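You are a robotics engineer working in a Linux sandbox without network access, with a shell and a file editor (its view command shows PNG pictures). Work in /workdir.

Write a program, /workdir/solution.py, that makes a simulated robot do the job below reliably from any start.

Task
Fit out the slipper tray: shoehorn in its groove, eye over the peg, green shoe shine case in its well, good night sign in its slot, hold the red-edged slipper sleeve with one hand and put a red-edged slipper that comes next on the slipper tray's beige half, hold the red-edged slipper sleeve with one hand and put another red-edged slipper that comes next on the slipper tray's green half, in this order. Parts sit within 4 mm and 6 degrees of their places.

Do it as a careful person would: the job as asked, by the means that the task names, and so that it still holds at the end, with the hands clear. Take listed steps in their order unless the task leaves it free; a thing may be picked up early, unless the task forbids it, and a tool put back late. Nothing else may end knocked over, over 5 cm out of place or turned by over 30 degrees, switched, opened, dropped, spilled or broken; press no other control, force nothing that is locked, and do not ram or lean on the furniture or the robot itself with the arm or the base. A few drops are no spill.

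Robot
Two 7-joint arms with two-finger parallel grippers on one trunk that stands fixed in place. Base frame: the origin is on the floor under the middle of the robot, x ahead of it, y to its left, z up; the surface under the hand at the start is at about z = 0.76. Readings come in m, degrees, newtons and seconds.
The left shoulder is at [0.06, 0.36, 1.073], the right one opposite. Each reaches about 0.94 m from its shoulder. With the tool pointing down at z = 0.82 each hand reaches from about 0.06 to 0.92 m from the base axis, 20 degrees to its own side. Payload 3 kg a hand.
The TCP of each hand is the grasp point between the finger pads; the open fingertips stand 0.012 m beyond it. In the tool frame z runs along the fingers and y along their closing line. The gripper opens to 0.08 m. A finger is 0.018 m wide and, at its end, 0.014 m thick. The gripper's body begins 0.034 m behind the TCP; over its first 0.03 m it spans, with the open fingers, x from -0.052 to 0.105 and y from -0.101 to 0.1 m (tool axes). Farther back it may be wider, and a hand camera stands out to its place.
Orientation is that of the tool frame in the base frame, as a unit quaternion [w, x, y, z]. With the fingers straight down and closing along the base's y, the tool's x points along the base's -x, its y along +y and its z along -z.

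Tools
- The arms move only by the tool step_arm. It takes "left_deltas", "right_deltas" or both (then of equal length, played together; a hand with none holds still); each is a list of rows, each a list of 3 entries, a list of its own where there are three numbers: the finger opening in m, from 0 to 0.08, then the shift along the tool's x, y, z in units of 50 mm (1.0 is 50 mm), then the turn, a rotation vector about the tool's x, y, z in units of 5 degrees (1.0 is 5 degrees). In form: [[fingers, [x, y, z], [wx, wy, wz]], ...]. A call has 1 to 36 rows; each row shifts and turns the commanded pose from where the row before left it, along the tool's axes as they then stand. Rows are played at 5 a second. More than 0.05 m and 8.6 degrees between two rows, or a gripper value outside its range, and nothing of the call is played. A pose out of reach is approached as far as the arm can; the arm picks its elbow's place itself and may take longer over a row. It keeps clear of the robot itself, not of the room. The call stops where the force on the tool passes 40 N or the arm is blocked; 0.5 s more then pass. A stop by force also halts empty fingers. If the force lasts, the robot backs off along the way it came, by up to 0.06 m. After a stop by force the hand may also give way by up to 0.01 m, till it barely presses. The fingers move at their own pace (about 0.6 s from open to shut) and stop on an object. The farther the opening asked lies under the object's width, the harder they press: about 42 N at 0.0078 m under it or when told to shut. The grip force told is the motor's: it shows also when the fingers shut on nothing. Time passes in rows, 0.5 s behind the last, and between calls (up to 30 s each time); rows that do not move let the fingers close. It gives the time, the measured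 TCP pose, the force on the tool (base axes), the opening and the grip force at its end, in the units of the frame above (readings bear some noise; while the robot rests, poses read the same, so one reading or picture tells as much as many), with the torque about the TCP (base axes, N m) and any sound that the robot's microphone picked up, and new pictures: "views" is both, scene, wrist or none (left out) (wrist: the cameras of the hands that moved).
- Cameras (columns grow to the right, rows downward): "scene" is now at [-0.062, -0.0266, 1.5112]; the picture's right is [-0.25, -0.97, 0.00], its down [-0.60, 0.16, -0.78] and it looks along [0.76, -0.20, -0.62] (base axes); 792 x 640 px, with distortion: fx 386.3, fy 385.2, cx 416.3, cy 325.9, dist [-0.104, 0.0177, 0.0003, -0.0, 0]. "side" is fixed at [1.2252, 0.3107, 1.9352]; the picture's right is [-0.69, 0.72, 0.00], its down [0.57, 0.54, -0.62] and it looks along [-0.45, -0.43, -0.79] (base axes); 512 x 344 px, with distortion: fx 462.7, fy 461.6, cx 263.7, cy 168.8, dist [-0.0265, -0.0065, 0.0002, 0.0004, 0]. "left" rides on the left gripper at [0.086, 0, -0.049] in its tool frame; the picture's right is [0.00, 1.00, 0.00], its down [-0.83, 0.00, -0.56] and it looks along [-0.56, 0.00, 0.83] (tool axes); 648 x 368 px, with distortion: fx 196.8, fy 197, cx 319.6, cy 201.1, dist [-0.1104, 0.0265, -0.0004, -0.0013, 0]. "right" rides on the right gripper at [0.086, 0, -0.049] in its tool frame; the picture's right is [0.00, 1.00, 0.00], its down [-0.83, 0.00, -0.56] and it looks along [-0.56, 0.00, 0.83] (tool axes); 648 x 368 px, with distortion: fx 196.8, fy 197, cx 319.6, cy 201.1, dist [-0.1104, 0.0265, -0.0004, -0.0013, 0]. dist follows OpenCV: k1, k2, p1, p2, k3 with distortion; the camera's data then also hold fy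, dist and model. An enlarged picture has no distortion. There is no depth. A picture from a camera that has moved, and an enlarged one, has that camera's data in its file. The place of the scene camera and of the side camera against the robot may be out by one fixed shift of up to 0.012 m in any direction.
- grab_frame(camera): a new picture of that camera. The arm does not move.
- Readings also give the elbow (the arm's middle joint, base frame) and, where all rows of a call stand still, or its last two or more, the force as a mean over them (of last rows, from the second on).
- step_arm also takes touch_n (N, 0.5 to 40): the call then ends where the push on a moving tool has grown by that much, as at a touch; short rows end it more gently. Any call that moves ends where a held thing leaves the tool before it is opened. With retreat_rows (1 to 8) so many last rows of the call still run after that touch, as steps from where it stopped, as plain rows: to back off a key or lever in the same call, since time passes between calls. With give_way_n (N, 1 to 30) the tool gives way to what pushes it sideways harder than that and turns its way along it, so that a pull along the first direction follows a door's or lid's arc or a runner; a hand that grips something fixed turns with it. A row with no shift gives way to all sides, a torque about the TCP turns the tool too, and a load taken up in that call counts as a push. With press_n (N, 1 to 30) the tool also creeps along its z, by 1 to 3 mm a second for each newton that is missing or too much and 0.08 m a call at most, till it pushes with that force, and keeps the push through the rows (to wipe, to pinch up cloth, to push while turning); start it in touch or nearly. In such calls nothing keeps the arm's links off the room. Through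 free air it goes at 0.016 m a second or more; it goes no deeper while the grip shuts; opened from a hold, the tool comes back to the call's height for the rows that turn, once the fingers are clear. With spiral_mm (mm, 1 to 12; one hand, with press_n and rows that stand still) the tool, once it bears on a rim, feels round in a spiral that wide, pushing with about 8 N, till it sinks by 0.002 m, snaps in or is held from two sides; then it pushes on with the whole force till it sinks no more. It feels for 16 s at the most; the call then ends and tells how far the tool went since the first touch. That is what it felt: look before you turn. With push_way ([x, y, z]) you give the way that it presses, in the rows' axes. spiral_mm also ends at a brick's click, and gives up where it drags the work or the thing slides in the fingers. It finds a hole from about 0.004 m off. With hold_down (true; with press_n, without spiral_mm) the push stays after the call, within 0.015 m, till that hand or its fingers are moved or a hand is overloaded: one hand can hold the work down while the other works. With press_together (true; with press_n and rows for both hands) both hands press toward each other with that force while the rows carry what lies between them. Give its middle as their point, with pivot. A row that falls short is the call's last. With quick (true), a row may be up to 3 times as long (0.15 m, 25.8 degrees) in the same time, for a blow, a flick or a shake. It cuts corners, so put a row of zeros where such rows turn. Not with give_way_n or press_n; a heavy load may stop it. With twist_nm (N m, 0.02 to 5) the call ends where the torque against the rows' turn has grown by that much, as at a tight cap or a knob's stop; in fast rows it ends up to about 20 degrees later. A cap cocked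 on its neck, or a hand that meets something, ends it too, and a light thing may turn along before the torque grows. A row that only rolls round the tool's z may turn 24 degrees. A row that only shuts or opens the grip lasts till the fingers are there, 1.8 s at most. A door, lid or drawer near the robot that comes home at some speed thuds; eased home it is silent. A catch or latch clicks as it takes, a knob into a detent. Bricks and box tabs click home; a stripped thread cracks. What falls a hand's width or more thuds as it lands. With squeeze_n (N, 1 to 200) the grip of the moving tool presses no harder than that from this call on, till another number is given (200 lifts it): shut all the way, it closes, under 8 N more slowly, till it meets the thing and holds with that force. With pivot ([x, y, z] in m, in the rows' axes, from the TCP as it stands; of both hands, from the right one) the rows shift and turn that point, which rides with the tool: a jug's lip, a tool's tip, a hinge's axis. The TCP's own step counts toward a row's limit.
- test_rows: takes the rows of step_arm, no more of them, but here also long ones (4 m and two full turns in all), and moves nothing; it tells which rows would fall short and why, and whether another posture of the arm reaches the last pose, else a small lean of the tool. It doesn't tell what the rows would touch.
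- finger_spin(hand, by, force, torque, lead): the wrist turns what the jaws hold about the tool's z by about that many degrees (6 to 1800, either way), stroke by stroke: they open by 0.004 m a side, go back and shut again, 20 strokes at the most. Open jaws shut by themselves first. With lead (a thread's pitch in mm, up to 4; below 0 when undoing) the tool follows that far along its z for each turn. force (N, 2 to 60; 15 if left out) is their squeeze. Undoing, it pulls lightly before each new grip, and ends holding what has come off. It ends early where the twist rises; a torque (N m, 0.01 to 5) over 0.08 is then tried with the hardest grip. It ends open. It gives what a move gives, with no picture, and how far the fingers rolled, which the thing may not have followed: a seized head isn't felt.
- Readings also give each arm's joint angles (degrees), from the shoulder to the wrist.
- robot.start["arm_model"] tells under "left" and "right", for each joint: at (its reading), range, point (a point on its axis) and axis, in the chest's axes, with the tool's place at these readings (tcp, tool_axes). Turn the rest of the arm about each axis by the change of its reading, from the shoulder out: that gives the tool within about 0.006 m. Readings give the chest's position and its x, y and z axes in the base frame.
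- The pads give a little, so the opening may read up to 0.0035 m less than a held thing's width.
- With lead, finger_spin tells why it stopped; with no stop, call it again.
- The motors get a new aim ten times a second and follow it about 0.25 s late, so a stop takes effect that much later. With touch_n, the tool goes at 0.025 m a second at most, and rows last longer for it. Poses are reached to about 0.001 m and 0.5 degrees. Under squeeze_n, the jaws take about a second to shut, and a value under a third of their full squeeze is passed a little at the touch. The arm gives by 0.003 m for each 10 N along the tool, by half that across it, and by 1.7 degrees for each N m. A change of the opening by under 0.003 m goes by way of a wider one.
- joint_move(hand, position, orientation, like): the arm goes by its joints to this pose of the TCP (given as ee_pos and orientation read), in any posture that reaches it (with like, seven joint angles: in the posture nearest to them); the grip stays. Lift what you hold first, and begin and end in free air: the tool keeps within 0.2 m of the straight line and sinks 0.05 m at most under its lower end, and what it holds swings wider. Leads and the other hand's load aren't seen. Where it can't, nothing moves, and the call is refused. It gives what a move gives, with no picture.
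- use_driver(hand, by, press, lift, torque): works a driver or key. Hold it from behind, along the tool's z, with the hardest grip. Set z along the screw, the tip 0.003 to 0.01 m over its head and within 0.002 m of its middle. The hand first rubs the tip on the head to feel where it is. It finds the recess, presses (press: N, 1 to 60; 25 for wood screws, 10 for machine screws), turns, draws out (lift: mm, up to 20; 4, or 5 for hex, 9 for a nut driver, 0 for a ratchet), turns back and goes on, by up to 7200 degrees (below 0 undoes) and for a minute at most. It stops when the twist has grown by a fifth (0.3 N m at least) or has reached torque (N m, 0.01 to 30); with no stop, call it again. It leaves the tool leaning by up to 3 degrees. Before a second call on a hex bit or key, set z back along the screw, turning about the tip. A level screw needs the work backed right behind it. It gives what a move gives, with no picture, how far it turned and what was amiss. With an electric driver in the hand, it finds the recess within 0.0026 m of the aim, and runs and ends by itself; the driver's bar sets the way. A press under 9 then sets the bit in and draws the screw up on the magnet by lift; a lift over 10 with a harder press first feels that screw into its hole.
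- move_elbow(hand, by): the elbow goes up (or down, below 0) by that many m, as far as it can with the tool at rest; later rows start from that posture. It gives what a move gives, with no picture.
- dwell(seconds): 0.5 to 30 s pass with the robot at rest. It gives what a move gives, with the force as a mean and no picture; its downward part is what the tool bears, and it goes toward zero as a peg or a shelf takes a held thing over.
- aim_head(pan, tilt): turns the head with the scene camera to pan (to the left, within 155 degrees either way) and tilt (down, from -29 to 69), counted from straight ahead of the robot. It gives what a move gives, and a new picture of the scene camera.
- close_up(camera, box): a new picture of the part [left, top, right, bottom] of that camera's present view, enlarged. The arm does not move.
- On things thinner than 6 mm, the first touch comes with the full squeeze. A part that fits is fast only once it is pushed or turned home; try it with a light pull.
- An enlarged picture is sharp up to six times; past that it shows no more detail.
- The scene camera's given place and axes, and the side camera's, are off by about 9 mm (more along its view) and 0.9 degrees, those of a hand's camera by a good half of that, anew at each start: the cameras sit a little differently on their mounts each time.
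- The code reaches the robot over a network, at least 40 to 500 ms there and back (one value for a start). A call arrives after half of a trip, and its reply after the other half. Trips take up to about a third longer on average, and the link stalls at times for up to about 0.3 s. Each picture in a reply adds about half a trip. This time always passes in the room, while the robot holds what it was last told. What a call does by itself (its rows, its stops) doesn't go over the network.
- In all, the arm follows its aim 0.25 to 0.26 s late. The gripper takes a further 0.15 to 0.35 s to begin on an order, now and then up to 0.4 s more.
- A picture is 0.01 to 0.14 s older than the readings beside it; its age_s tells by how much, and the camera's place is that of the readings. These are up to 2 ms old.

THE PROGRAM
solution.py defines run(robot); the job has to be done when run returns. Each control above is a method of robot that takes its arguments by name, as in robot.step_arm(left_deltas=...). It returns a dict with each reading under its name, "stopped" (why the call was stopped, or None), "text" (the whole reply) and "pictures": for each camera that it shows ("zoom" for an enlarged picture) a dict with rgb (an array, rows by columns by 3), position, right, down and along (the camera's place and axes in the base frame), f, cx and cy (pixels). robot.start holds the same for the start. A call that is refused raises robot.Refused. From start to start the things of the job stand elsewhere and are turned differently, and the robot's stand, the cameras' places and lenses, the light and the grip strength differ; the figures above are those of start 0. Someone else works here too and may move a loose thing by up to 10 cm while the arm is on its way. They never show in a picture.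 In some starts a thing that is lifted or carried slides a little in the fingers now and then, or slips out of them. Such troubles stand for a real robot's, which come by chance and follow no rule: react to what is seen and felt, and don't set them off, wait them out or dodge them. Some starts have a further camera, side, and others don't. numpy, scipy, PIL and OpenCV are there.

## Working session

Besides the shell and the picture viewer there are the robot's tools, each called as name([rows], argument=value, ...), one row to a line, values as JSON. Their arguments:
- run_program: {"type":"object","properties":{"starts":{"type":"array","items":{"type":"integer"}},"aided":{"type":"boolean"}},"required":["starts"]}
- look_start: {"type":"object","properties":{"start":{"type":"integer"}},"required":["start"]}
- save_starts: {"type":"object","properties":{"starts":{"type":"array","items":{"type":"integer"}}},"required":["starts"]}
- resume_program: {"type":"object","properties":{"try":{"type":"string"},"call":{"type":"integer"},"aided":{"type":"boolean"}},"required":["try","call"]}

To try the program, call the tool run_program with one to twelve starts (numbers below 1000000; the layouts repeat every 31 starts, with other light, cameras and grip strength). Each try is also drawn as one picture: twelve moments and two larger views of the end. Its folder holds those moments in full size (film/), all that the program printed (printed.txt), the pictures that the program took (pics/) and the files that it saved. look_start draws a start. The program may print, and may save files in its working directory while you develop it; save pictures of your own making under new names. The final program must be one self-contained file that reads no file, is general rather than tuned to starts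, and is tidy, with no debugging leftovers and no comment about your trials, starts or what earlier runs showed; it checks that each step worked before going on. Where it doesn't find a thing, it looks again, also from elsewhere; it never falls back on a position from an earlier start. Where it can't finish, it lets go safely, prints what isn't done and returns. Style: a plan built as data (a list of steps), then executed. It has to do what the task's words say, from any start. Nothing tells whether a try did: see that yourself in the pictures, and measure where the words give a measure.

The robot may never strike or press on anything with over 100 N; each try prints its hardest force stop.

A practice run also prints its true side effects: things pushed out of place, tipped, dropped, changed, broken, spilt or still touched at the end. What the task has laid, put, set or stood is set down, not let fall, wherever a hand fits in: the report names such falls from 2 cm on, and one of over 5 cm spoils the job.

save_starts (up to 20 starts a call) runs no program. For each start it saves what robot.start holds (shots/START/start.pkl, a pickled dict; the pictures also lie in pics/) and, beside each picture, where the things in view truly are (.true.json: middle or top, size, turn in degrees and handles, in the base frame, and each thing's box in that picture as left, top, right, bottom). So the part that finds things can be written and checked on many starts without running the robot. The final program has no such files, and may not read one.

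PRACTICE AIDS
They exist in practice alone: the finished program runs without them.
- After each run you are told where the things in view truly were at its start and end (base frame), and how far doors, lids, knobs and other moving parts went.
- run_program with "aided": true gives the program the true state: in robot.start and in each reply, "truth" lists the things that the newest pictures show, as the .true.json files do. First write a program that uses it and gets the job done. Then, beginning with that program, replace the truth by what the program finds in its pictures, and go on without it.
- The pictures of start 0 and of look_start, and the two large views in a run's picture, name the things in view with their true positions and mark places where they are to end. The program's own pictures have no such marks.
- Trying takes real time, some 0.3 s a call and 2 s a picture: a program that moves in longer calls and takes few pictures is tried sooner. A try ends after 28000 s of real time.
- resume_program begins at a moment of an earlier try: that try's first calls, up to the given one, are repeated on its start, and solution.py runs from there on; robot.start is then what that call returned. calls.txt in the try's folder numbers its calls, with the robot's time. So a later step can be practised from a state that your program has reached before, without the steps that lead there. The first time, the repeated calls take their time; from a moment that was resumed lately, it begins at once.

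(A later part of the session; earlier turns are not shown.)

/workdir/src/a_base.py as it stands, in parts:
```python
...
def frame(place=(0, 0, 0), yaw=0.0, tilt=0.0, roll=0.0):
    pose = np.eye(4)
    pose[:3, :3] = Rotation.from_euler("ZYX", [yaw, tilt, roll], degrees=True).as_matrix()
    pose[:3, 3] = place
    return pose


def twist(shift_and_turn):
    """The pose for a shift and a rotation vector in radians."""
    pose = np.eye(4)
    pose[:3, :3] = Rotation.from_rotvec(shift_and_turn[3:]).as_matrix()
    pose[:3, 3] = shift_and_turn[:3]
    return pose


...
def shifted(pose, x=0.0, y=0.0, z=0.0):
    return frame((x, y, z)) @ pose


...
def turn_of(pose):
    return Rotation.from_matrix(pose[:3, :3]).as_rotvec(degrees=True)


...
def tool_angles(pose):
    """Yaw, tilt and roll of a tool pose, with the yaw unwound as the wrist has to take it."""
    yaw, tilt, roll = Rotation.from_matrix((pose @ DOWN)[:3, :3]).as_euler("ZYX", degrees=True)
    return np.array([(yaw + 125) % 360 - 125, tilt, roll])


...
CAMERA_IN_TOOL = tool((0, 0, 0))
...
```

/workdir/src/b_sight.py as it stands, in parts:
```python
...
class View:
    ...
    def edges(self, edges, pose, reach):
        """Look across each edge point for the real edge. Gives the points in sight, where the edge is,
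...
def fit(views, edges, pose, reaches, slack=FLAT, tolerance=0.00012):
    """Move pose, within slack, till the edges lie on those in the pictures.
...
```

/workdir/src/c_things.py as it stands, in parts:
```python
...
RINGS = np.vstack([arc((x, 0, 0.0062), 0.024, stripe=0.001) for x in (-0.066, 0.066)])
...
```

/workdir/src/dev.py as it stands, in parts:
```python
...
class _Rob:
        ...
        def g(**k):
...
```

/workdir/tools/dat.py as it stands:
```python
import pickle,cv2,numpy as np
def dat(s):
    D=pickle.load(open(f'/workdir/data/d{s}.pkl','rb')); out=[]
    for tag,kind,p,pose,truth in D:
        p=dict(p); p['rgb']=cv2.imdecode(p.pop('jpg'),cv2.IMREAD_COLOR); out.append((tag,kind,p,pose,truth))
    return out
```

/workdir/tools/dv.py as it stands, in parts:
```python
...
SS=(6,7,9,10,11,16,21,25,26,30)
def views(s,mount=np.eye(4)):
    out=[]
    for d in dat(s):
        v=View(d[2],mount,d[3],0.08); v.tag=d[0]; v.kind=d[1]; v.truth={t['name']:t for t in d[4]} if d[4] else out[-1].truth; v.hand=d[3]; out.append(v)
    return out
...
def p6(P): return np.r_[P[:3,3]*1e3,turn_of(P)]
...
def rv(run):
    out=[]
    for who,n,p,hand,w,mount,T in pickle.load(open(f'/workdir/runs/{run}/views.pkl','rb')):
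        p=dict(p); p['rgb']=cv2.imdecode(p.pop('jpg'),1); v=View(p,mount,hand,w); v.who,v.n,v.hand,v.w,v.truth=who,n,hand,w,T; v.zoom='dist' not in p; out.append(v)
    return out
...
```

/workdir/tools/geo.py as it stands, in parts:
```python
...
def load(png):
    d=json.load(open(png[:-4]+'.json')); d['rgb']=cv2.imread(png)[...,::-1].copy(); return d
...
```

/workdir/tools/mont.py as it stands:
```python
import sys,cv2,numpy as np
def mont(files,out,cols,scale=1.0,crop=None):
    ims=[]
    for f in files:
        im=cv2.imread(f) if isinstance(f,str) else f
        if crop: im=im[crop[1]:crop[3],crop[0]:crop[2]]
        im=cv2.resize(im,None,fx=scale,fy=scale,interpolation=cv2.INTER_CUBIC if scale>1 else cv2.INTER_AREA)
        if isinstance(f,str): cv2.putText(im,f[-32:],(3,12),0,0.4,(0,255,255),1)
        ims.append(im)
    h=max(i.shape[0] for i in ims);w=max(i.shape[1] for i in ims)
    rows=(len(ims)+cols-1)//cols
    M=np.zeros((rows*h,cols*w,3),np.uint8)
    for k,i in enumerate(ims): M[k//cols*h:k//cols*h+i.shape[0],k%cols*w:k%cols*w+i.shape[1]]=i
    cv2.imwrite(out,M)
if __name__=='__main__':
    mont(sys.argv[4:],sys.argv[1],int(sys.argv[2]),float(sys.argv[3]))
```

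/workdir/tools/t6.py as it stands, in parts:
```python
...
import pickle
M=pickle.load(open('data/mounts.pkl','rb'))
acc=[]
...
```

```bash
cd /workdir; cat src/d_job.py src/dev.py src/t_rigid.py; cat tools/dv.py
```

```text
# ---------------------------------------------------------------- looking and moving about

DESK = (0.36, 1.08, -0.8, 0.55)
SURVEYS = [((0.68, -0.2), 0, 22), ((0.62, -0.42), 0, 25), ((0.62, 0.05), 25, 15), ((0.6, -0.15), 90, 25),
           ((0.85, -0.25), 0, 0)]
LEFT_REST, RIGHT_REST = tool((0.5, 0.47, 1.08)), tool((0.52, -0.36, 1.02), 90)
HALF_TURN = frame(yaw=180)


class Desk:
    """What the robot knows of the desk, and how it looks and moves there."""

    def __init__(self, robot):
        readings = dict(robot.start)
        self.robot = robot
        self.left, self.right = Arm(robot, "left", readings), Arm(robot, "right", readings)
        self.mount = np.eye(4)
        self.table = 0.76
        self.places = {}
        self.held, self.in_hand = None, None

    def look(self, points=None):
        """The right hand's picture, and an enlarged one round points."""
        def view(picture):
            return View(picture, self.mount, self.right.pose, self.right.width)

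        views = [view(self.robot.grab_frame(camera="right")["pictures"]["right"])]
        if points is not None:
            size = np.array(views[0].clear.shape[::-1])
            pixels = np.clip(views[0].pixels(points), 0, size)
            half = size * np.clip((np.ptp(pixels, axis=0) / size).max() / 2 + 0.025, 1 / 12, 0.4)
            middle = np.clip((pixels.min(0) + pixels.max(0)) / 2, half, size - half)
            frame_box = np.r_[middle - half, middle + half].astype(int).tolist()
            views.append(view(self.robot.close_up(camera="right", box=frame_box)["pictures"]["zoom"]))
        return views

    def spot(self, view, thing, area=DESK):
        """The thing's pose if the picture shows it, else None."""
        others = [corners for other in (TRAY, HORN) if other in self.places and thing in (CASE, SIGN, HOLDER)
                  for corners in other.corners(self.places[other])]
        best, best_match = None, thing.least_match
        for score, pose in search(view, thing.patches, self.table, area, thing.cell, thing.turns, others)[:6]:
            if score > 0.25:
                pose, share = fit([view], thing.edges, shifted(pose, z=thing.stands_on), (0.008, 0.004, 0.002),
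                                  tolerance=max(thing.tolerance, 0.0003))
                if score + share > best_match:
                    best, best_match = pose, score + share
        return best

    def note(self, view, *things):
        for thing in things:
            pose = self.spot(view, thing)
            if pose is not None:
                self.places[thing] = pose
                if thing is SIGN:
                    self.places[HOLDER] = at_height(pose, self.table)

    def survey(self, *things):
        """Look over the desk from one place after another till the first of the things is found."""
        self.places.pop(things[0], None)
        for (x, y), yaw, tilt in SURVEYS:
            self.travel(self.in_reach(looking((x, y, self.table), 0.38, yaw, tilt)))
            view = self.look()[0]
            self.note(view, *things)
            if things[0] in self.places:
                return view
        raise Setback(f"the {things[0].name} is nowhere to be seen")

    def in_reach(self, pose):
        """The pose, drawn toward the right shoulder till the arm gets there with ease."""
        for _ in range(40):
            if self.right.spare_reach(pose) > 0.02:
                break
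            pose = shifted(pose, *(0.015 * (SHOULDERS["right"] - pose[:3, 3])[:2]))
        return pose

    def obstacles(self, *but):
        return np.vstack([np.zeros((1, 3))] + [thing.points(pose) for thing, pose in self.places.items() if thing not in but])

    def way(self, start, goal):
        """Up, across and down, as low as keeps the right hand and its load well over everything."""
        boxes, points = hand_boxes(self.right.opening), self.obstacles(self.held)
        points = points[np.r_[True, points[1:, 2] > self.table + 0.024]]

        def clear(pose):
            if lowest(boxes, pose) < self.table + 0.048 or gap(boxes, pose, points) < 0.012:
                return False
            return not self.held or (lowest(self.held.boxes, pose @ self.in_hand) > self.table + 0.036
                                     and gap(self.held.boxes, pose @ self.in_hand, points) > 0.012)

        for height in self.table + np.arange(0.06, 0.2, 0.01):
            ends = [at_height(pose, max(height, pose[2, 3])) for pose in (start, goal)]
            if all(clear(pose) for pose in between(*ends, pace=0.02)):
                break
        return [pose for pose, end in zip(ends, (start, goal)) if pose[2, 3] > end[2, 3]] + [goal]

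    def travel(self, goal):
        self.right.move(*self.way(self.right.pose, goal))


# ---------------------------------------------------------------- the tray and its parts

CALIBRATION_VIEWS = [(0, 0, 0.24), (90, 10, 0.25), (135, 42, 0.22), (180, 26, 0.2)]
PART_SQUEEZE = 22
STAGE = frame((-0.066, -0.07, MAT), -90)


class Fitter(Desk):

    def calibrate(self):
        """Find the tray, and learn from its emblems how the hand camera really sits."""
        self.left.move(LEFT_REST)
        views = [self.survey(TRAY)]
        tray = self.places[TRAY]
        for yaw, tilt, distance in CALIBRATION_VIEWS:
            self.travel(self.in_reach(looking(carry(tray, (-0.015, 0, 0)), distance, yaw, tilt)))
            views += self.look()
        sightings = {}
        for view in views:
            pose = self.spot(view, TRAY)
            if pose is not None and apart(pose, tray)[0] < 0.035:
                pose, _ = fit([view], RINGS, pose, (0.009, 0.005, 0.002), (0.02, 0.02, 0.01, 0.02, 0.02, 0.1))
                sightings[view] = view.edges(RINGS, pose, 0.0015)
        if len(sightings) < 4:
            raise Setback("the tray's emblems were not seen from enough sides")
        slack = np.array([0.01, 0.01, 0.01, 0.02, 0.02, 0.02, 0.05, 0.05, 0.02, 0.001, 0.001, 0.2])

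        def misses(change):
            for view in sightings:
                view.mount = twist((change * slack)[:6])
            pose = tray @ twist((change * slack)[6:])
            return np.concatenate([view.misses(seen, pose)[seen[4]] for view, seen in sightings.items()])

        change = least_squares(lambda c: np.r_[misses(c), c], np.zeros(12), loss="soft_l1").x
        if np.percentile(abs(misses(change)), 85) > 2.5:
            raise Setback("the pictures of the tray do not agree")
        self.mount = views[0].mount = twist((change * slack)[:6])
        tray = tray @ twist((change * slack)[6:])
        self.places[TRAY], self.table = frame(tray[:3, 3], heading(tray)), tray[2, 3]
        self.note(views[0], HORN, CASE, SIGN, SLEEVE)

    def check_tray(self, views):
        """Measure the tray anew; if it is not where it was, find it again. True if it had stayed."""
        pose, share = fit(views, TRAY.edges, self.places[TRAY], (0.004, 0.002, 0.001),
                          (0.01, 0.01, 0.0005, 0.002, 0.002, 0.05))
        if share > 0.55:
            self.places[TRAY] = frame(pose[:3, 3], heading(pose))
            self.exact_tray = pose
            return True
        pose = self.spot(views[0], TRAY)
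        if pose is None:
            self.survey(TRAY)
        else:
            self.places[TRAY] = pose
        return False

    def shortfall(self):
        """How far the tray has to come toward the robot for the hand to reach the groove and the slot."""
        for distance in np.arange(0, 0.2, 0.002):
            tray = shifted(self.places[TRAY], x=-distance)
            if all(self.right.spare_reach(tray @ part.seat @ part.grips[0][0]) > 0.009 for part in (HORN, SIGN)):
                break
        return distance

    def draw_tray(self):
        """Draw the tray nearer with the fingertips on its mat, no farther than is needed."""
        arm = self.right
        for _ in range(4):
            if self.shortfall() < 0.005:
                return
            spot = self.places[TRAY] @ tool((-0.035, 0.033, MAT + TIP + 0.002), 180, 12)
            arm.opening = 0.0
            self.travel(shifted(spot, z=0.045))
            if not self.check_tray(self.look()):
                continue
            distance = self.shortfall() + 0.002
            arm.move(shifted(spot, z=0.005))
            arm.feel(0.008)
            arm.press(5, rest=2)
            arm.press(5, shifted(arm.pose, x=-distance))
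            arm.nudge(z=0.08)
            self.places[TRAY] = shifted(self.places[TRAY], x=0.002 - distance)
            self.check_tray(self.look())
        raise Setback("the tray does not come within reach")

    def choose_grip(self, part):
        """The grip that takes the part to its seat with room for the hand, else one that takes it to the mat,
        to be laid the right way round. Gives the part's pose, the grip, the width and where the part goes."""
        arm, points = self.right, self.obstacles(part)
        poses = [self.places[part]] + [self.places[part] @ HALF_TURN] * part.two_way
        options = []
        for grips, target, extra in ((part.grips, part.seat, 0), (part.spare_grips, STAGE, 100)):
            for pose, (rank, (grip, width)) in product(poses, enumerate(grips)):
                start, end = pose @ grip, self.places[TRAY] @ target @ grip
                boxes = hand_boxes(min(width + 0.014, WIDE_OPEN))
                room = min([gap(boxes, shifted(start, z=z), points) for z in (0, 0.015, 0.03)]
                           + [gap(boxes[4:], end, points)])
                turning = abs(tool_angles(start)[0] - tool_angles(end)[0])
                if min(arm.spare_reach(start), arm.spare_reach(end)) > 0.002 and room > -0.002:
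                    cost = extra + 0.3 * rank + turning / 90 + 300 * max(0, 0.008 - room) + 200 * (room < 0.002)
                    options.append((cost, pose, grip, width, target))
        for _, pose, grip, width, target in sorted(options, key=lambda option: option[0])[:12]:
            start, end = pose @ grip, self.places[TRAY] @ target @ grip
            if arm.can(*self.way(arm.pose, start), shifted(start, z=0.05), shifted(end, z=0.04), end):
                return pose, grip, width, target
        raise Setback(f"there is no way to grip the {part.name}")

    def examine(self, part, expected):
        """A close look at a part that lies under the hand. Gives its pose, or None if it is gone."""
        views = self.look(carry(expected, part.edges[:, :3]))
        pose, share = fit(views, part.edges, expected, (0.005, 0.003, 0.0015, 0.001))
        if share > 0.7:
            return pose
        return self.spot(views[0], part)

    def pick(self, part):
        """Grip the part and lift it. Gives the place in the tray where it is to go."""
        arm = self.right
        for _ in range(5):
            if part not in self.places:
                self.survey(part, *(thing for thing in (HORN, CASE, SIGN, SLEEVE) if thing is not part))
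            pose, grip, width, target = self.choose_grip(part)
            arm.opening = min(width + 0.014, WIDE_OPEN)
            self.travel(shifted(pose @ grip, z=0.05))
            seen = self.examine(part, pose)
            if seen is None:
                del self.places[part]
                continue
            self.places[part] = seen
            distance, angle = apart(seen, pose)
            if distance < 0.006 and angle < 5:
                break
        else:
            raise Setback(f"the {part.name} does not stay where it is seen")
        goal = seen @ grip
        above = min(0.04, part.boxes[:, 1, 2].max() + seen[2, 3] + 0.003 - lowest(hand_boxes(arm.opening), goal))
        arm.move(shifted(goal, z=above))
        arm.trim(shifted(goal, z=above), within=0.001)
        if arm.feel(arm.pose[2, 3] - goal[2, 3], force=5, pace=0.004):
            raise Setback(f"the fingers met something on their way down to the {part.name}")
        arm.grip(0.0, rows=2, squeeze_n=PART_SQUEEZE)
        if abs(arm.width - width + 0.001) > 0.004:
            raise Setback(f"the fingers did not close on the {part.name}")
        centred = inv(arm.pose) @ seen
        self.held, self.in_hand, self.held_width = part, shifted(centred, y=-centred[1, 3]), arm.width
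        del self.places[part]
        arm.nudge(z=0.016, pace=0.008)
        return target

    def gauge(self):
        """Measure how the held part sits in the fingers, and where the tray is. True if the tray had stayed."""
        arm, part = self.right, self.held
        if arm.width < self.held_width - 0.004:
            raise Setback(f"the {part.name} slipped out of the fingers")
        edges = np.vstack([part.edges, *part.low_edges])
        pose = arm.pose @ self.in_hand
        views = self.look(np.vstack([carry(pose, edges[:, :3]), carry(shifted(pose, z=-0.012), edges[:, :3])]))
        pose, share = fit(views, edges, pose, (0.005, 0.003, 0.0015, 0.001), FREE)
        if share < 0.5:
            raise Setback(f"the {part.name} cannot be made out in the fingers")
        self.in_hand = inv(arm.pose) @ pose
        for view, corners in product(views, part.corners(pose)):
            view.hide(corners)
        return self.check_tray(views)

    def over_seat(self, height):
        """The tool pose that has the held part over its seat, its underside at that height in the tray."""
        return self.exact_tray @ at_height(self.held.seat, height) @ inv(self.in_hand)

    def let_go(self):
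        arm, part = self.right, self.held
        self.places[part] = arm.pose @ self.in_hand
        arm.grip(min(arm.width + 0.009, WIDE_OPEN), rows=2)
        self.held = None
        arm.nudge(z=0.04, pace=0.015)

    def insert(self):
        """Bring the held part over its seat, line it up by sight and lower it in by touch."""
        arm, part = self.right, self.held
        for _ in range(6):
            self.exact_tray = self.places[TRAY]
            hover = self.over_seat(part.entry + 0.009)
            if apart(arm.pose, hover)[0] > 0.03:
                self.travel(hover)
            else:
                arm.move(shifted(arm.pose, z=hover[2, 3] - arm.pose[2, 3]), hover, pace=0.01)
            if not self.gauge():
                continue
            goal = self.over_seat(part.entry + 0.0025)
            arm.move(goal, pace=0.006)
            arm.trim(goal, carry(self.in_hand, part.keen_point))
            floor = self.exact_tray[2, 3]
            to_floor = (arm.pose @ self.in_hand)[2, 3] - floor - part.seat[2, 3] + 0.001
            to_rim = lowest(hand_boxes(arm.width), arm.pose) - floor - part.rim - 0.0005
            arm.feel(min(to_floor, to_rim))
            if self.gauge_seating():
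                return self.let_go()
        raise Setback(f"the {part.name} does not go into its seat")

    def gauge_seating(self):
        return (self.right.pose @ self.in_hand)[2, 3] - self.exact_tray[2, 3] < self.held.entry - 0.006

    def lay_down(self, target):
        arm = self.right
        self.travel(shifted(self.places[TRAY] @ target @ inv(self.in_hand), z=0.006))
        arm.feel(0.007)
        self.let_go()

    def is_seated(self, part):
        """Look from where the hand is whether the part lies in its seat."""
        views = self.look(carry(self.places[TRAY] @ part.seat, part.edges[:, :3]))
        pose, share = fit(views, part.edges, self.places[TRAY] @ part.seat, (0.005, 0.003, 0.0015, 0.001), FREE)
        for view, corners in product(views, part.corners(pose)):
            view.hide(corners)
        self.check_tray(views)
        self.places[part] = pose
        distance, angle = apart(self.exact_tray @ part.seat, pose)
        return share > 0.5 and distance < 0.0035 and angle < 5

    def fit_part(self, part):
        self.draw_tray()
        target = self.pick(part)
        if target is STAGE:
            self.lay_down(target)
            if self.pick(part) is STAGE:
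                raise Setback(f"the {part.name} cannot be taken the right way round")
        self.insert()
        if not self.is_seated(part):
            raise Setback(f"the {part.name} does not lie right in its seat")


# ================================================================ DEV
import pickle as _pk, traceback as _tb, sys as _sys, time as _time
np.set_printoptions(suppress=True,precision=1,linewidth=220)
_LOG=open('log.txt','w'); _S={'truth':{}, 'n':0,'clock':0,'views':[], 'all':[]}
def log(*a): print('%6.1f'%_S['clock'],*a,file=_LOG,flush=True)
def p6(P): return np.r_[P[:3,3]*1e3,turn_of(P)]
def tp(P): return np.r_[P[:3,3]*1e3,tool_angles(P)]
class _Rob:
    def __init__(s,r): s._r=r; s.start=r.start; s.Refused=r.Refused
    def __getattr__(s,n):
        f=getattr(s._r,n)
        def g(**k):
            r=f(**k); _S['n']+=1; _S['clock']=r.get('clock',_S['clock'])
            if r.get('truth'):
                seen=set()
                for t in r['truth']:
                    nm=t['name']
                    if nm=='red-edged slipper':
                        if nm not in seen: _S['truth'][nm]=[]
                        _S['truth'][nm].append(t); seen.add(nm)
                    else: _S['truth'][nm]=t
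            who=_sys._getframe(1); names=[]
            while who and len(names)<4: names.append(who.f_code.co_name); who=who.f_back
            if n=='step_arm':
                for sd in('left','right'):
                    if sd+'_deltas' in k:
                        A=Arm(None,sd,r)
                        log('  #%d'%_S['n'],'<'.join(x for x in names if x not in('play',)),sd[0],len(k[sd+'_deltas']),tp(A.pose),'F',r[sd+'_wrist_force'],'w%.1f'%(A.width*1e3),'q',np.round(r[sd+'_joint angles']).astype(int).tolist(),('STOP '+r['stopped'][:70]) if r['stopped'] else '', 'SOUND '+r['text'].split('sound')[1][:60] if 'sound' in r['text'] else '')
            elif n=='test_rows':
                if 'every row is in reach' not in r['text']: log('  #%d test'%_S['n'],r['text'][:200].replace('\n',' '))
            return r
        return g
_fit0=fit
def fit(views,edges,pose,reaches,*a,**k):
    P,sh=_fit0(views,edges,pose,reaches,*a,**k); who=_sys._getframe(1).f_code.co_name
    if who not in('spot','calibrate'):
        log('    fit',who,'#%d'%_S['n'],'share %.2f'%sh,'change',p6(inv(pose)@P),'at',p6(P))
        for v in views: v.marks=getattr(v,'marks',[])+[(v.edges(edges,P,0.001),P,k.get('tolerance',0.00012))]
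        for i,v in enumerate(views):
            im=np.clip(v.picture['rgb'][...,::-1]*1.4,0,255).astype(np.uint8).copy()
            for sg,Q,tol in v.marks:
                if len(sg[0]):
                    for u,m in zip(v.pixels(carry(Q,sg[0])),abs(v.misses(sg,Q,tol))): cv2.circle(im,(int(round(u[0]*16)),int(round(u[1]*16))),16,(0,255,255) if m<2.5 else (255,0,0),-1,cv2.LINE_AA,4)
            cv2.imwrite('v%03d_%d.jpg'%(v.n,i),im)
    return P,sh
_look0=Desk.look
def _look(self,*a,**k):
    V=_look0(self,*a,**k); who=_sys._getframe(1).f_code.co_name
    for v in V:
        v.n=_S['n']; _S['all'].append((who,_S['n'],{**{a:b for a,b in v.picture.items() if a!='rgb'},'jpg':cv2.imencode('.jpg',v.picture['rgb'],[1,97])[1]},self.right.pose,self.right.width,self.mount,dict(_S['truth'])))
    return V
Desk.look=_look
_spot0=Desk.spot
def _spot(self,view,thing,*a):
    P=_spot0(self,view,thing,*a); log('    spot',thing.name,None if P is None else p6(P)); return P
Desk.spot=_spot
def truth(*names):
    for n in names:
        t=_S['truth'].get(n)
        for t in (t if isinstance(t,list) else [t]):
            if t: log('    TRUE',{k:v for k,v in t.items() if k not in('size','box')})
def dump(): _pk.dump(_S['all'],open('views.pkl','wb'))
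def run(robot):
    job=Fitter(_Rob(robot))
    try:
        job.calibrate(); log('mount',p6(job.mount),job.table)
        for part,n in ((HORN,'shoehorn'),(CASE,'shoe shine case'),(SIGN,'good night sign')):
            log('==',part.name)
            try: job.fit_part(part); log('OK',part.name); print('OK',part.name)
            except Setback as e:
                log('FAIL',e); print('FAIL',e)
                if job.held: break
                job.right.grip(0.08 if part is SIGN else job.right.width+0.01); job.right.nudge(z=0.06)
            truth(n,"slipper tray's green half")
    except Exception: log(_tb.format_exc()); print(_tb.format_exc())
    dump()
import sys; sys.path.insert(0,'/workdir/tools')
import glob,os,time
for f in ['a_base','b_sight','c_things']:
    if os.path.exists(f'/workdir/src/{f}.py'): exec(compile(open(f'/workdir/src/{f}.py').read(),f,'exec'))
from dat import dat
from mont import mont
np.set_printoptions(suppress=True,precision=2,linewidth=200)
SS=(6,7,9,10,11,16,21,25,26,30)
def views(s,mount=np.eye(4)):
    out=[]
    for d in dat(s):
        v=View(d[2],mount,d[3],0.08); v.tag=d[0]; v.kind=d[1]; v.truth={t['name']:t for t in d[4]} if d[4] else out[-1].truth; v.hand=d[3]; out.append(v)
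    return out
def drawv(v,items,gain=1.0,scale=1):
    im=np.clip(v.picture['rgb'][...,::-1]*float(gain),0,255).astype(np.uint8).copy(); im[v.clear==0]//=2
    im=cv2.resize(im,None,fx=scale,fy=scale,interpolation=cv2.INTER_CUBIC)
    for E,pose in items:
        sg=v.edges(E,pose,0.0008); m=abs(v.misses(sg,pose))
        if not len(m): continue
        for u,k in zip((v.pixels(carry(pose,sg[0]))+0.5)*scale-0.5,m):
            cv2.circle(im,(int(round(u[0]*16)),int(round(u[1]*16))),14,(0,255,255) if k<2.5 else (0,0,255),-1,cv2.LINE_AA,4)
    return im
def p6(P): return np.r_[P[:3,3]*1e3,turn_of(P)]
import pickle
def rv(run):
    out=[]
    for who,n,p,hand,w,mount,T in pickle.load(open(f'/workdir/runs/{run}/views.pkl','rb')):
        p=dict(p); p['rgb']=cv2.imdecode(p.pop('jpg'),1); v=View(p,mount,hand,w); v.who,v.n,v.hand,v.w,v.truth=who,n,hand,w,T; v.zoom='dist' not in p; out.append(v)
    return out
def wire(v,items,gain=1.4):
    im=np.clip(v.picture['rgb'][...,::-1]*float(gain),0,255).astype(np.uint8).copy()
    for pts,col in items:
        for u in v.pixels(pts):
            if abs(u).max()<3000: cv2.circle(im,(int(round(u[0]*16)),int(round(u[1]*16))),14,col,-1,cv2.LINE_AA,4)
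    return im
```

```bash
cd /workdir; ls runs | tail -30; ls data tools; cat tools/dat.py
```

```text
009_start1
009_start2
009_start3
010_start14
011_start14
011_start19
011_start29
012_start29
013_start14
013_start19
013_start29
014_start19
015_start19
016_start14
017_start14
018_start14
019_start10
019_start11
019_start16
019_start21
019_start25
019_start26
019_start30
019_start6
019_start7
019_start9
020_start0
020_start11
020_start21
020_start6
data:
d10.pkl
d11.pkl
d16.pkl
d21.pkl
d25.pkl
d26.pkl
d30.pkl
d6.pkl
d7.pkl
d9.pkl
mounts.pkl

tools:
b.sh
cal1.py
cal2.py
dat.py
dv.py
fit_parts.py
fit_tray.py
geo.py
k1.py
kin.py
l.sh
last.sh
lastn.sh
mont.py
summ.py
t1.py
t2.py
t3.py
t4.py
t5.py
t6.py
t7.py
tri.py
import pickle,cv2,numpy as np
def dat(s):
    D=pickle.load(open(f'/workdir/data/d{s}.pkl','rb')); out=[]
    for tag,kind,p,pose,truth in D:
        p=dict(p); p['rgb']=cv2.imdecode(p.pop('jpg'),cv2.IMREAD_COLOR); out.append((tag,kind,p,pose,truth))
    return out
```

View /workdir/start0/pics/000_scene.png

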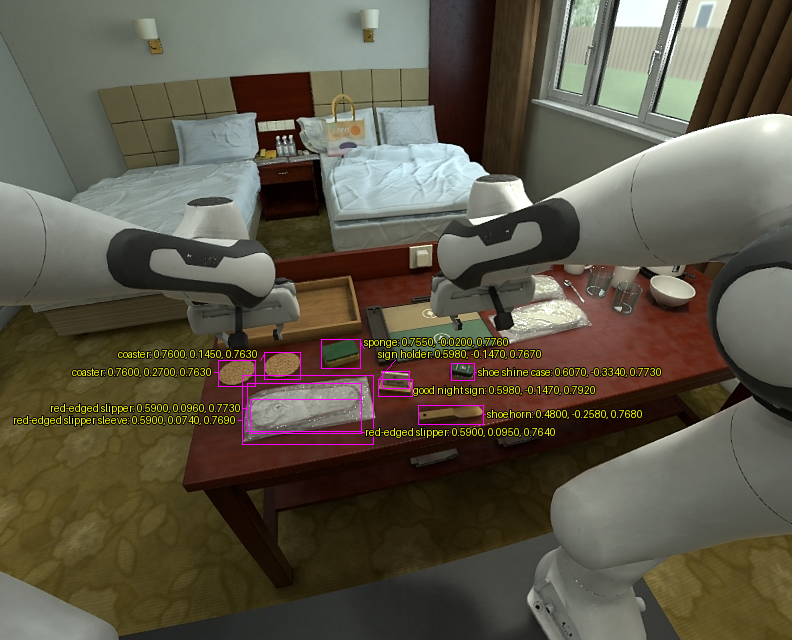

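```bash
cd /workdir; cat > /tmp/a1.py <<'E'
exec(open('/workdir/tools/dv.py').read())
for run in ('020_start6','020_start21'):
    print(run)
    for v in rv(run):
        if v.zoom: continue
        C=v.hand@CAMERA_IN_TOOL
        d=(v.given[:3,3]-C[:3,3])*1e3
        r=turn_of(v.given@inv(C))
        print(v.who[:8].ljust(8),v.n,np.round(tool_angles(v.hand)),'pos',np.round(v.hand[:3,3]*1e3),'base d',d,'tool d',v.hand[:3,:3].T@d,'rot',r, 'age',v.picture.get('age_s'))
E
python3 /tmp/a1.py | cut -c1-200 | head -60
```

```text
020_start6
survey   3 [ 0. 22.  0.] pos [ 664. -198. 1051.] base d [-2.32  0.13  0.79] tool d [2.45 0.14 0.14] rot [-0.06 -0.15 -0.11] age 0.052
calibrat 5 [-0.  0. -0.] pos [ 761. -180.  913.] base d [-1.39  0.3  -1.29] tool d [1.38 0.31 1.3 ] rot [-0.02 -0.28  0.03] age 0.04
calibrat 7 [90. 10. -0.] pos [ 808. -204.  925.] base d [-1.91  0.17  0.97] tool d [-0.01  1.9  -1.  ] rot [-0.04 -0.16 -0.16] age 0.041
calibrat 9 [135.  42.   0.] pos [ 768. -136.  884.] base d [-1.21  0.65  0.06] tool d [-0.93  0.39 -0.93] rot [ 0.06  0.02 -0.02] age 0.051
calibrat 11 [180.  26.  -0.] pos [ 784. -177.  877.] base d [-0.94 -1.17  0.44] tool d [-0.65  1.16 -0.81] rot [-0.05 -0.1  -0.23] age 0.038
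draw_tra 13 [180.  12.   0.] pos [ 789. -142.  826.] base d [-1.47  0.49 -0.43] tool d [-1.53 -0.49  0.12] rot [ 0.01 -0.03  0.07] age 0.023
draw_tra 19 [180.  12.  -0.] pos [ 748. -140.  856.] base d [-1.2   0.43  0.22] tool d [-1.13 -0.43 -0.47] rot [-0.02 -0.07  0.03] age 0.023
examine  24 [78.  0. -0.] pos [528. -45. 826.] base d [-1.36  0.24  0.19] tool d [ 0.06  1.38 -0.19] rot [ 0.07 -0.02  0.17] age 0.039
examine  36 [88. 25. -0.] pos [ 717. -187.  836.] base d [-1.28  0.45  0.01] tool d [-0.36  1.3  -0.18] rot [ 0.05 -0.01 -0.2 ] age 0.051
gauge    45 [177.  25.  -0.] pos [840.  -1. 820.] base d [-1.41  0.19 -0.37] tool d [-1.44 -0.12 -0.27] rot [ 0.04  0.07 -0.05] age 0.046
is_seate 51 [178.  24.   0.] pos [843.  -0. 835.] base d [-1.32  0.09  0.76] tool d [-0.89 -0.03 -1.24] rot [ 0.05 -0.07  0.01] age 0.028
examine  55 [79.  0. -0.] pos [ 626. -118.  835.] base d [-0.83  0.26  0.46] tool d [-0.1   0.86 -0.46] rot [-0.   -0.01  0.19] age 0.042
gauge    63 [88. -0.  0.] pos [701.   5. 811.] base d [-1.43  0.41  0.18] tool d [-0.36  1.44 -0.18] rot [-0.01 -0.02 -0.03] age 0.044
gauge    72 [88.  0.  0.] pos [700.   5. 814.] base d [-1.38  0.6   0.25] tool d [-0.54  1.4  -0.24] rot [-0.07 -0.13 -0.03] age 0.03
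gauge    80 [88. -0.  0.] pos [700.   6. 815.] base d [-1.47  0.71  0.18] tool d [-0.66  1.49 -0.17] rot [-0.06 -0.12 -0.04] age 0.031
gauge    89 [88.  0.  1.] pos [700.   5. 815.] base d [-1.25  0.34  0.28] tool d [-0.29  1.27 -0.27] rot [-0.   -0.15 -0.07] age 0.027
is_seate 99 [88. -0.  0.] pos [701.   5. 836.] base d [-1.35  0.63  0.68] tool d [-0.59  1.38 -0.67] rot [-0.09 -0.11 -0.02] age 0.05
examine  105 [180.  40.   0.] pos [654.  -9. 855.] base d [-0.75 -0.15  0.35] tool d [-0.35  0.15 -0.76] rot [-0.05 -0.   -0.14] age 0.031
examine  109 [177.  40.   0.] pos [629.  -8. 855.] base d [-2.35  1.06  0.46] tool d [-1.54 -0.95 -1.89] rot [-0.02 -0.08  0.04] age 0.027
gauge    119 [178.  40.  -0.] pos [ 926. -182.  826.] base d [-1.05  0.6  -1.44] tool d [-1.75 -0.56  0.42] rot [0.01 0.08 0.01] age 0.046
survey   121 [ 0. 22.  0.] pos [ 660. -198. 1055.] base d [-1.18  0.56  0.56] tool d [ 1.31  0.56 -0.07] rot [-0.1  -0.04 -0.  ] age 0.041
survey   123 [-0. 25. -0.] pos [ 617. -420. 1058.] base d [-1.07  0.51 -0.12] tool d [0.92 0.51 0.56] rot [-0.1   0.01  0.07] age 0.047
survey   125 [25. 15.  0.] pos [ 569.   26. 1051.] base d [-0.77 -0.1   0.74] tool d [ 0.91  0.24 -0.52] rot [-0.01 -0.03 -0.02] age 0.051
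gauge    128 [178.  40.   1.] pos [ 932. -184.  835.] base d [-0.78  0.33  0.34] tool d [-0.39 -0.3  -0.77] rot [-0.02 -0.03  0.09] age 0.022
is_seate 135 [177.  40.  -1.] pos [ 930. -175.  852.] base d [-1.22  0.03  0.51] tool d [-0.6   0.01 -1.18] rot [-0.   -0.06 -0.01] age 0.03
020_start21
survey   3 [-0. 22. -0.] pos [ 660. -200. 1056.] base d [ 0.47 -1.06  0.38] tool d [-0.3  -1.06 -0.52] rot [ 0.08 -0.07  0.08] age 0.044
calibrat 5 [0. 0. 0.] pos [ 766. -280.  907.] base d [ 0.4  -1.    0.06] tool d [-0.4  -1.   -0.06] rot [-0.02 -0.08  0.13] age 0.03
calibrat 7 [90. 10. -0.] pos [ 816. -306.  925.] base d [ 0.21 -0.5  -0.45] tool d [ 0.42 -0.21  0.53] rot [-0.04  0.03  0.02] age 0.029
calibrat 9 [135.  42.   0.] pos [ 772. -238.  884.] base d [ 0.51 -0.52 -0.05] tool d [0.51 0.   0.52] rot [0.04 0.06 0.11] age 0.023
calibrat 11 [180.  26.  -0.] pos [ 787. -279.  876.] base d [ 0.42 -1.72  0.23] tool d [ 0.49  1.72 -0.02] rot [ 0.13 -0.05 -0.06] age 0.04
draw_tra 13 [180.  12.  -0.] pos [ 791. -241.  824.] base d [ 0.5  -0.67  0.12] tool d [ 0.51  0.67 -0.02] rot [-0.05 -0.13  0.17] age 0.023
draw_tra 19 [180.  12.   0.] pos [ 765. -245.  855.] base d [ 0.43 -1.09  0.47] tool d [ 0.52  1.1  -0.37] rot [ 0.05 -0.06  0.06] age 0.025
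examine  23 [55. 25.  0.] pos [ 488. -126.  830.] base d [ 0.41 -0.89  0.03] tool d [ 0.46 -0.84  0.18] rot [0.05 0.   0.14] age 0.033
gauge    30 [179.  25.   0.] pos [864. -99. 818.] base d [ 0.17 -0.65  0.47] tool d [ 0.37  0.64 -0.35] rot [-0.04 -0.13  0.12] age 0.03
is_seate 36 [179.  25.  -0.] pos [865. -98. 835.] base d [ 0.38 -0.97  1.18] tool d [ 0.86  0.96 -0.9 ] rot [ 0.01 -0.16  0.09] age 0.035
examine  40 [73.  0.  0.] pos [ 635. -230.  833.] base d [ 0.36 -0.85  0.16] tool d [ 0.7  -0.59 -0.17] rot [ 0.03 -0.13  0.05] age 0.02
examine  44 [73. -0. -0.] pos [ 548. -230.  834.] base d [ 0.62 -0.77  0.34] tool d [ 0.55 -0.81 -0.34] rot [0.   0.06 0.18] age 0.027
gauge    52 [178.   0.   0.] pos [711. -95. 812.] base d [ 0.64 -0.42  0.43] tool d [ 0.65  0.4  -0.42] rot [0.   0.19 0.56] age 0.022
gauge    58 [178.   0.   0.] pos [712. -94. 812.] base d [ 0.45 -1.37  0.09] tool d [ 0.49  1.36 -0.09] rot [ 0.05 -0.11  0.01] age 0.041
gauge    63 [179.  -0.   0.] pos [712. -95. 813.] base d [ 0.33 -0.96  0.01] tool d [ 0.36  0.95 -0.01] rot [0.09 0.03 0.08] age 0.035
gauge    72 [179.  -0.   0.] pos [712. -94. 813.] base d [ 0.54 -0.86  0.69] tool d [ 0.56  0.84 -0.69] rot [-0.01 -0.15  0.07] age 0.027
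gauge    79 [178.  -0.   0.] pos [712. -94. 813.] base d [ 0.46 -0.99  0.31] tool d [ 0.49  0.98 -0.31] rot [ 0.09 -0.04  0.12] age 0.044
gauge    88 [179.   0.   0.] pos [712. -94. 813.] base d [ 0.32 -1.26 -0.05] tool d [0.36 1.25 0.05] rot [0.07 0.02 0.08] age 0.047
```

```bash
cd /workdir; cat src/exp_data.py | head -50; cat tools/cal2.py | head -60
```

```text
def run(robot):
    rd=dict(robot.start); L=Arm(robot,'left',rd); R=Arm(robot,'right',rd); T={}; shots=[]
    def snap(tag,zooms=()):
        r=robot.grab_frame(camera='right'); pic=r['pictures']['right']; shots.append((tag,'full',pic,R.pose,r['truth']))
        for t in r['truth']: T[t['name']]=t
        for P,rad in zooms:
            v=np.array(P)-pic['position']; z=v@pic['along']; u=pic['cx']+pic['f']*(v@pic['right'])/z; w=pic['cy']+pic['f']*(v@pic['down'])/z
            hh=max(31,pic['f']*rad/z); hw=hh*648/368; u=np.clip(u,hw,648-hw); w=np.clip(w,hh,368-hh)
            shots.append((tag,'zoom',robot.close_up(camera='right',box=[int(u-hw),int(w-hh),int(u+hw),int(w+hh)])['pictures']['zoom'],R.pose,None))
        show(R,tag)
    def go(*way,**k):
        R.play(R.rows(way)+R.still(1),**k)
        if R.stopped: log('STOP',R.stopped)
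        d,a=apart(R.pose,way[-1])
        if d>0.004: log('SHORT',round(d,4),round(a,1))
    R.play(R.rows([looking((0.68,-0.2,0.76),0.42)])+R.still(1),L,L.rows([tool((0.5,0.47,1.08))])); snap('survey')
    g=np.array(T["slipper tray's green half"]['top']); o=g+[0.066,0,0]
    for yaw,tilt,d in ((0,0,0.24),(90,10,0.25),(180,34,0.2),(130,45,0.22),(20,34,0.2)):
        go(looking(o-[0.015,0,0],d,yaw,tilt)); snap('cal')
    c=o+[-0.035,0.033,0]; R.opening=0.
    go(tool(c+[0,0,0.06]),tool(c+[0,0,0.0125+0.006])); R.feel(tool(c+[0,0,0.0125-0.004])); show(R,'touch')
    R.press(5,rest=3); show(R,'press'); R.press(5,shifted(R.pose,x=-0.044)); show(R,'drawn')
    R.opening=0.08; R.play(R.rows([shifted(R.pose,z=0.02)])); go(shifted(R.pose,z=0.06),looking((0.66,o[1]+0.03,0.76),0.36)); snap('survey')
    log([ (n,T[n].get('centre',T[n].get('top')),T[n].get('yaw')) for n in ("slipper tray's green half","slipper tray's beige half",'sign holder','shoe shine case')])
    o=np.array(T["slipper tray's green half"]['top'])+[0.066,0,-0.005]
    go(looking((0.59,o[1]+0.36,0.76),0.26,45)); snap('sleeve')
    for n,rad in (('shoehorn',0.05),('shoe shine case',0.04),('good night sign',0.045)):
        P=np.array(T[n]['centre']); go(looking(P,0.21,45)); snap(n,[(P,rad)])
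    go(looking(o,0.2,180,30)); snap('tray')
    go(tool(o+[-0.093,0.178,0.06],180,20)); snap('well',[(o+[-0.093,0.178,0.02],0.035)])
    go(tool(o+[0.05,0.178,0.06],180,25)); snap('peg',[(o+[0.085,0.178,0.02],0.035)])
    go(tool(o+[0.05,0.178,0.032],180,25)); show(R,'peglow')
    go(tool(o+[0.05,0.178,0.10],180,25),tool(o+[0.144,0,0.09],180,35)); snap('slot',[(o+[0.144,0,0.017],0.03)])
    go(tool(o+[0.144,0,0.048],180,35)); show(R,'slotlow')
    goal=tool(o+[0.144,0,0.062],180,35)
    for k in range(4):
        R.move(goal,pace=0.01); log('settle',np.round((R.pose-goal)[:3,3]*1e3,2),np.round(turn_of(R.pose@inv(goal)),2))
    go(tool(o+[0.0,0,0.15],180,25))
    _pickle.dump([(a,b,{**{k:v for k,v in p.items() if k!='rgb'},'jpg':cv2.imencode('.png',p['rgb'])[1]},q,t) for a,b,p,q,t in shots],open('shots.pkl','wb'))
import sys; sys.path.insert(0,'tools')
from geo import *
import glob
pics=[load(f) for f in sorted(glob.glob('runs/010_start14/pics/*.png'))[5:20]]
th=np.linspace(0,2*np.pi,48,endpoint=False); D=np.stack([np.cos(th),np.sin(th),0*th],-1)
p=np.r_[np.zeros(6),0.759,-0.174,0.89,-0.174,0.765,0.0255,0,0]
for it,w in enumerate([0.007,0.005,0.004,0.003,0.003]):
    obs=[]
    for pic in pics:
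        g=pic['rgb'].astype(float).mean(2)
        for k in (0,1):
            C=np.array([p[6+2*k],p[7+2*k],p[10]]); rs=p[11]+np.linspace(-w,w,41)
            uv=proj(pic,C+D[:,None]*rs[None,:,None],p[:6]); off=p[12:14]; v=samp(g,uv)
            for i in range(48):
                if np.isnan(v[i]).any(): continue
                b=v[i]-max(v[i,0],v[i,-1]); 
                if b.max()<15 or abs(v[i,0]-v[i,-1])>0.3*b.max(): continue
                b=np.clip(b-0.3*b.max(),0,None); q=(uv[i]*b[:,None]).sum(0)/b.sum()
                obs.append((pic,k,i,q))
    def res(p):
        out=[]
        for pic in pics:
            o=[a for a in obs if a[0] is pic]
            if not o: continue
            k=np.array([a[1] for a in o]);i=np.array([a[2] for a in o]);q=np.array([a[3] for a in o])
            C=np.stack([p[6+2*k],p[7+2*k],np.full(len(k),p[10])],-1); P=C+D[i]*p[11]
            u=proj(pic,P,p[:6]); t=proj(pic,P+1e-4*np.cross([0,0,1],D[i]),p[:6])-u; t/=np.linalg.norm(t,axis=1)[:,None]
            e=u-q+(p[12:14] if 'dist' not in pic else 0)
            out.append((e[:,0]*t[:,1]-e[:,1]*t[:,0])*197/pic['f'])
        return np.concatenate(out)
    r=least_squares(res,p,loss='soft_l1',f_scale=0.2,x_scale='jac'); p=r.x
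    print(len(obs),np.median(abs(r.fun)),np.round(p[:3]*1e3,2),np.round(np.degrees(p[3:6]),2),np.round(p[6:],5))
np.save('view/cal14.npy',p[:6])
```

```bash
cd /workdir; cat > /tmp/a2.py <<'E'
exec(open('/workdir/tools/dv.py').read())
M=pickle.load(open('data/mounts.pkl','rb'))
for s in SS:
    m=M[s] if isinstance(M[s],np.ndarray) else M[s][0]
    allv=views(s,m)
    V=[v for v in allv if v.kind=='full'][:6]
    T=V[0].truth; g=np.array(T["slipper tray's green half"]['top']); 
    tray0=frame((g[0]+0.066,g[1],0.76))
    D=np.array([(v.given-v.hand@CAMERA_IN_TOOL)[:3,3] for v in allv if v.kind=='full'])
    Rr=np.array([turn_of(v.given@inv(v.hand@CAMERA_IN_TOOL)) for v in allv if v.kind=='full'])
    sight={}
    for v in V:
        pose,_=fit([v],RINGS,tray0,(0.005,0.002),(0.02,0.02,0.01,0.02,0.02,0.1)); sight[v]=v.edges(RINGS,pose,0.0015); v.g0=v.given.copy()
    print(s,'d mean',D.mean(0)*1e3,'sd',D.std(0)*1e3,'rot',Rr.mean(0),Rr.std(0))
    for name in ('given','hand','handpos','given-d'):
        for v in V:
            v.given={'given':v.g0,'hand':v.hand@CAMERA_IN_TOOL,'given-d':shifted(v.g0,*(-D.mean(0))),'handpos':shifted(v.g0,*((v.hand@CAMERA_IN_TOOL)[:3,3]-v.g0[:3,3]))}[name]
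        slack=np.array([0.01,0.01,0.01,0.02,0.02,0.02,0.05,0.05,0.02,0.001,0.001,0.2])
        def misses(c):
            for v in sight: v.mount=twist((c*slack)[:6])
            P=tray0@twist((c*slack)[6:])
            return np.concatenate([v.misses(sg,P)[sg[4]] for v,sg in sight.items()])
        c=least_squares(lambda c:np.r_[misses(c),c],np.zeros(12),loss='soft_l1').x
        print('   ',name.ljust(8),'rms %.2f'%np.sqrt(np.mean(np.minimum(misses(c)**2,9))),'tray-true',p6(twist((c*slack)[6:])))
E
python3 /tmp/a2.py
```

```text
6 d mean [-1.25  0.36  0.47] sd [0.19 0.23 0.29] rot [-0.01 -0.06  0.  ] [0.06 0.08 0.08]
    given    rms 0.41 tray-true [-1.06  0.15  0.01 -0.01 -0.06  0.06]
    hand     rms 0.63 tray-true [-0.05  0.02 -1.46 -0.01  0.05  0.15]
    handpos  rms 0.52 tray-true [ 0.14 -0.29 -0.61 -0.01 -0.   -0.07]
    given-d  rms 0.41 tray-true [ 0.19 -0.2  -0.46 -0.01 -0.06  0.06]
7 d mean [-1.36 -0.39  0.29] sd [0.22 0.23 0.17] rot [ 0.01 -0.04  0.02] [0.04 0.05 0.07]
    given    rms 0.50 tray-true [-1.12 -0.54 -0.12 -0.01 -0.04 -0.09]
    hand     rms 0.45 tray-true [ 0.01 -0.1  -0.71 -0.01 -0.04  0.19]
    handpos  rms 0.57 tray-true [ 0.13 -0.05 -0.23 -0.01 -0.02 -0.08]
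    given-d  rms 0.50 tray-true [ 0.25 -0.15 -0.41 -0.01 -0.04 -0.09]
9 d mean [ 0.8  -0.72  0.18] sd [0.21 0.29 0.3 ] rot [ 0.07 -0.   -0.02] [0.03 0.05 0.07]
    given    rms 0.56 tray-true [ 1.   -0.74 -1.04 -0.01 -0.01  0.04]
    hand     rms 0.77 tray-true [-0.11  0.03 -0.51  0.01 -0.01 -0.03]
    handpos  rms 0.62 tray-true [-0.08  0.18 -0.48  0.01 -0.02 -0.1 ]
    given-d  rms 0.56 tray-true [ 0.2  -0.02 -1.21 -0.01 -0.01  0.04]
10 d mean [ 0.15 -1.47  0.33] sd [0.19 0.24 0.23] rot [-0.06 -0.02 -0.  ] [0.04 0.04 0.04]
    given    rms 0.49 tray-true [ 0.12 -1.83  0.4   0.    0.01 -0.18]
    hand     rms 0.45 tray-true [ 0.09 -0.04 -0.72 -0.   -0.02  0.29]
    handpos  rms 0.40 tray-true [ 0.04 -0.39 -0.43 -0.01  0.    0.16]
    given-d  rms 0.49 tray-true [-0.03 -0.35  0.07  0.    0.01 -0.18]
11 d mean [-0.54 -1.13  0.16] sd [0.39 0.38 0.37] rot [-0.08 -0.04  0.05] [0.06 0.07 0.06]
    given    rms 0.42 tray-true [-0.36 -1.01 -0.1  -0.   -0.01  0.11]
    hand     rms 0.68 tray-true [-0.03  0.02 -0.55  0.01 -0.02 -0.26]
    handpos  rms 0.77 tray-true [ 0.4  -0.27 -0.93 -0.   -0.06  0.12]
    given-d  rms 0.42 tray-true [ 0.17  0.11 -0.26 -0.   -0.01  0.11]
16 d mean [0.84 0.69 0.25] sd [0.2  0.22 0.18] rot [0.   0.1  0.03] [0.07 0.05 0.07]
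    given    rms 0.41 tray-true [ 0.42  0.61 -0.31 -0.    0.05  0.06]
    hand     rms 0.44 tray-true [-0.12 -0.1  -0.36 -0.01 -0.05  0.17]
    handpos  rms 0.75 tray-true [-0.37 -0.14 -0.67 -0.01  0.01  0.25]
    given-d  rms 0.41 tray-true [-0.42 -0.08 -0.56 -0.    0.05  0.06]
21 d mean [ 0.41 -0.97  0.31] sd [0.23 0.26 0.31] rot [ 0.   -0.06  0.12] [0.06 0.06 0.06]
    given    rms 0.48 tray-true [ 0.77 -0.74 -0.43 -0.01 -0.03  0.23]
    hand     rms 0.66 tray-true [ 0.   -0.16 -1.06 -0.    0.03 -0.45]
    handpos  rms 0.60 tray-true [ 0.19  0.06 -0.64  0.   -0.01  0.21]
    given-d  rms 0.48 tray-true [ 0.36  0.22 -0.73 -0.01 -0.03  0.23]
25 d mean [-0.36 -1.3  -1.19] sd [0.31 0.27 0.29] rot [-0.09 -0.01 -0.06] [0.05 0.06 0.07]
    given    rms 0.50 tray-true [-0.24 -1.81 -0.56 -0.   -0.01  0.03]
    hand     rms 0.68 tray-true [-0.06 -0.04 -1.12  0.01  0.05 -0.13]
    handpos  rms 0.57 tray-true [-0.01 -0.53 -0.68 -0.    0.01 -0.15]
    given-d  rms 0.50 tray-true [ 0.11 -0.51  0.63 -0.   -0.01  0.03]
26 d mean [-1.41  0.18  0.37] sd [0.27 0.31 0.27] rot [-0.02 -0.    0.  ] [0.07 0.09 0.07]
    given    rms 0.46 tray-true [-1.21 -0.07  0.04 -0.01 -0.04  0.19]
    hand     rms 0.66 tray-true [ 0.15 -0.19 -1.6  -0.01 -0.01  0.2 ]
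    handpos  rms 0.80 tray-true [ 0.09 -0.29 -0.2  -0.   -0.05 -0.01]
    given-d  rms 0.46 tray-true [ 0.2  -0.25 -0.33 -0.01 -0.04  0.19]
30 d mean [-1.2  -0.48  0.34] sd [0.23 0.29 0.2 ] rot [-0.02  0.   -0.06] [0.04 0.05 0.06]
    given    rms 0.43 tray-true [-1.24 -0.62 -0.61 -0.01  0.    0.04]
    hand     rms 0.53 tray-true [-0.08 -0.12 -0.42 -0.01 -0.03  0.06]
    handpos  rms 0.46 tray-true [-0.18 -0.27 -0.34 -0.01 -0.01  0.1 ]
    given-d  rms 0.43 tray-true [-0.04 -0.14 -0.95 -0.01  0.    0.04]
```

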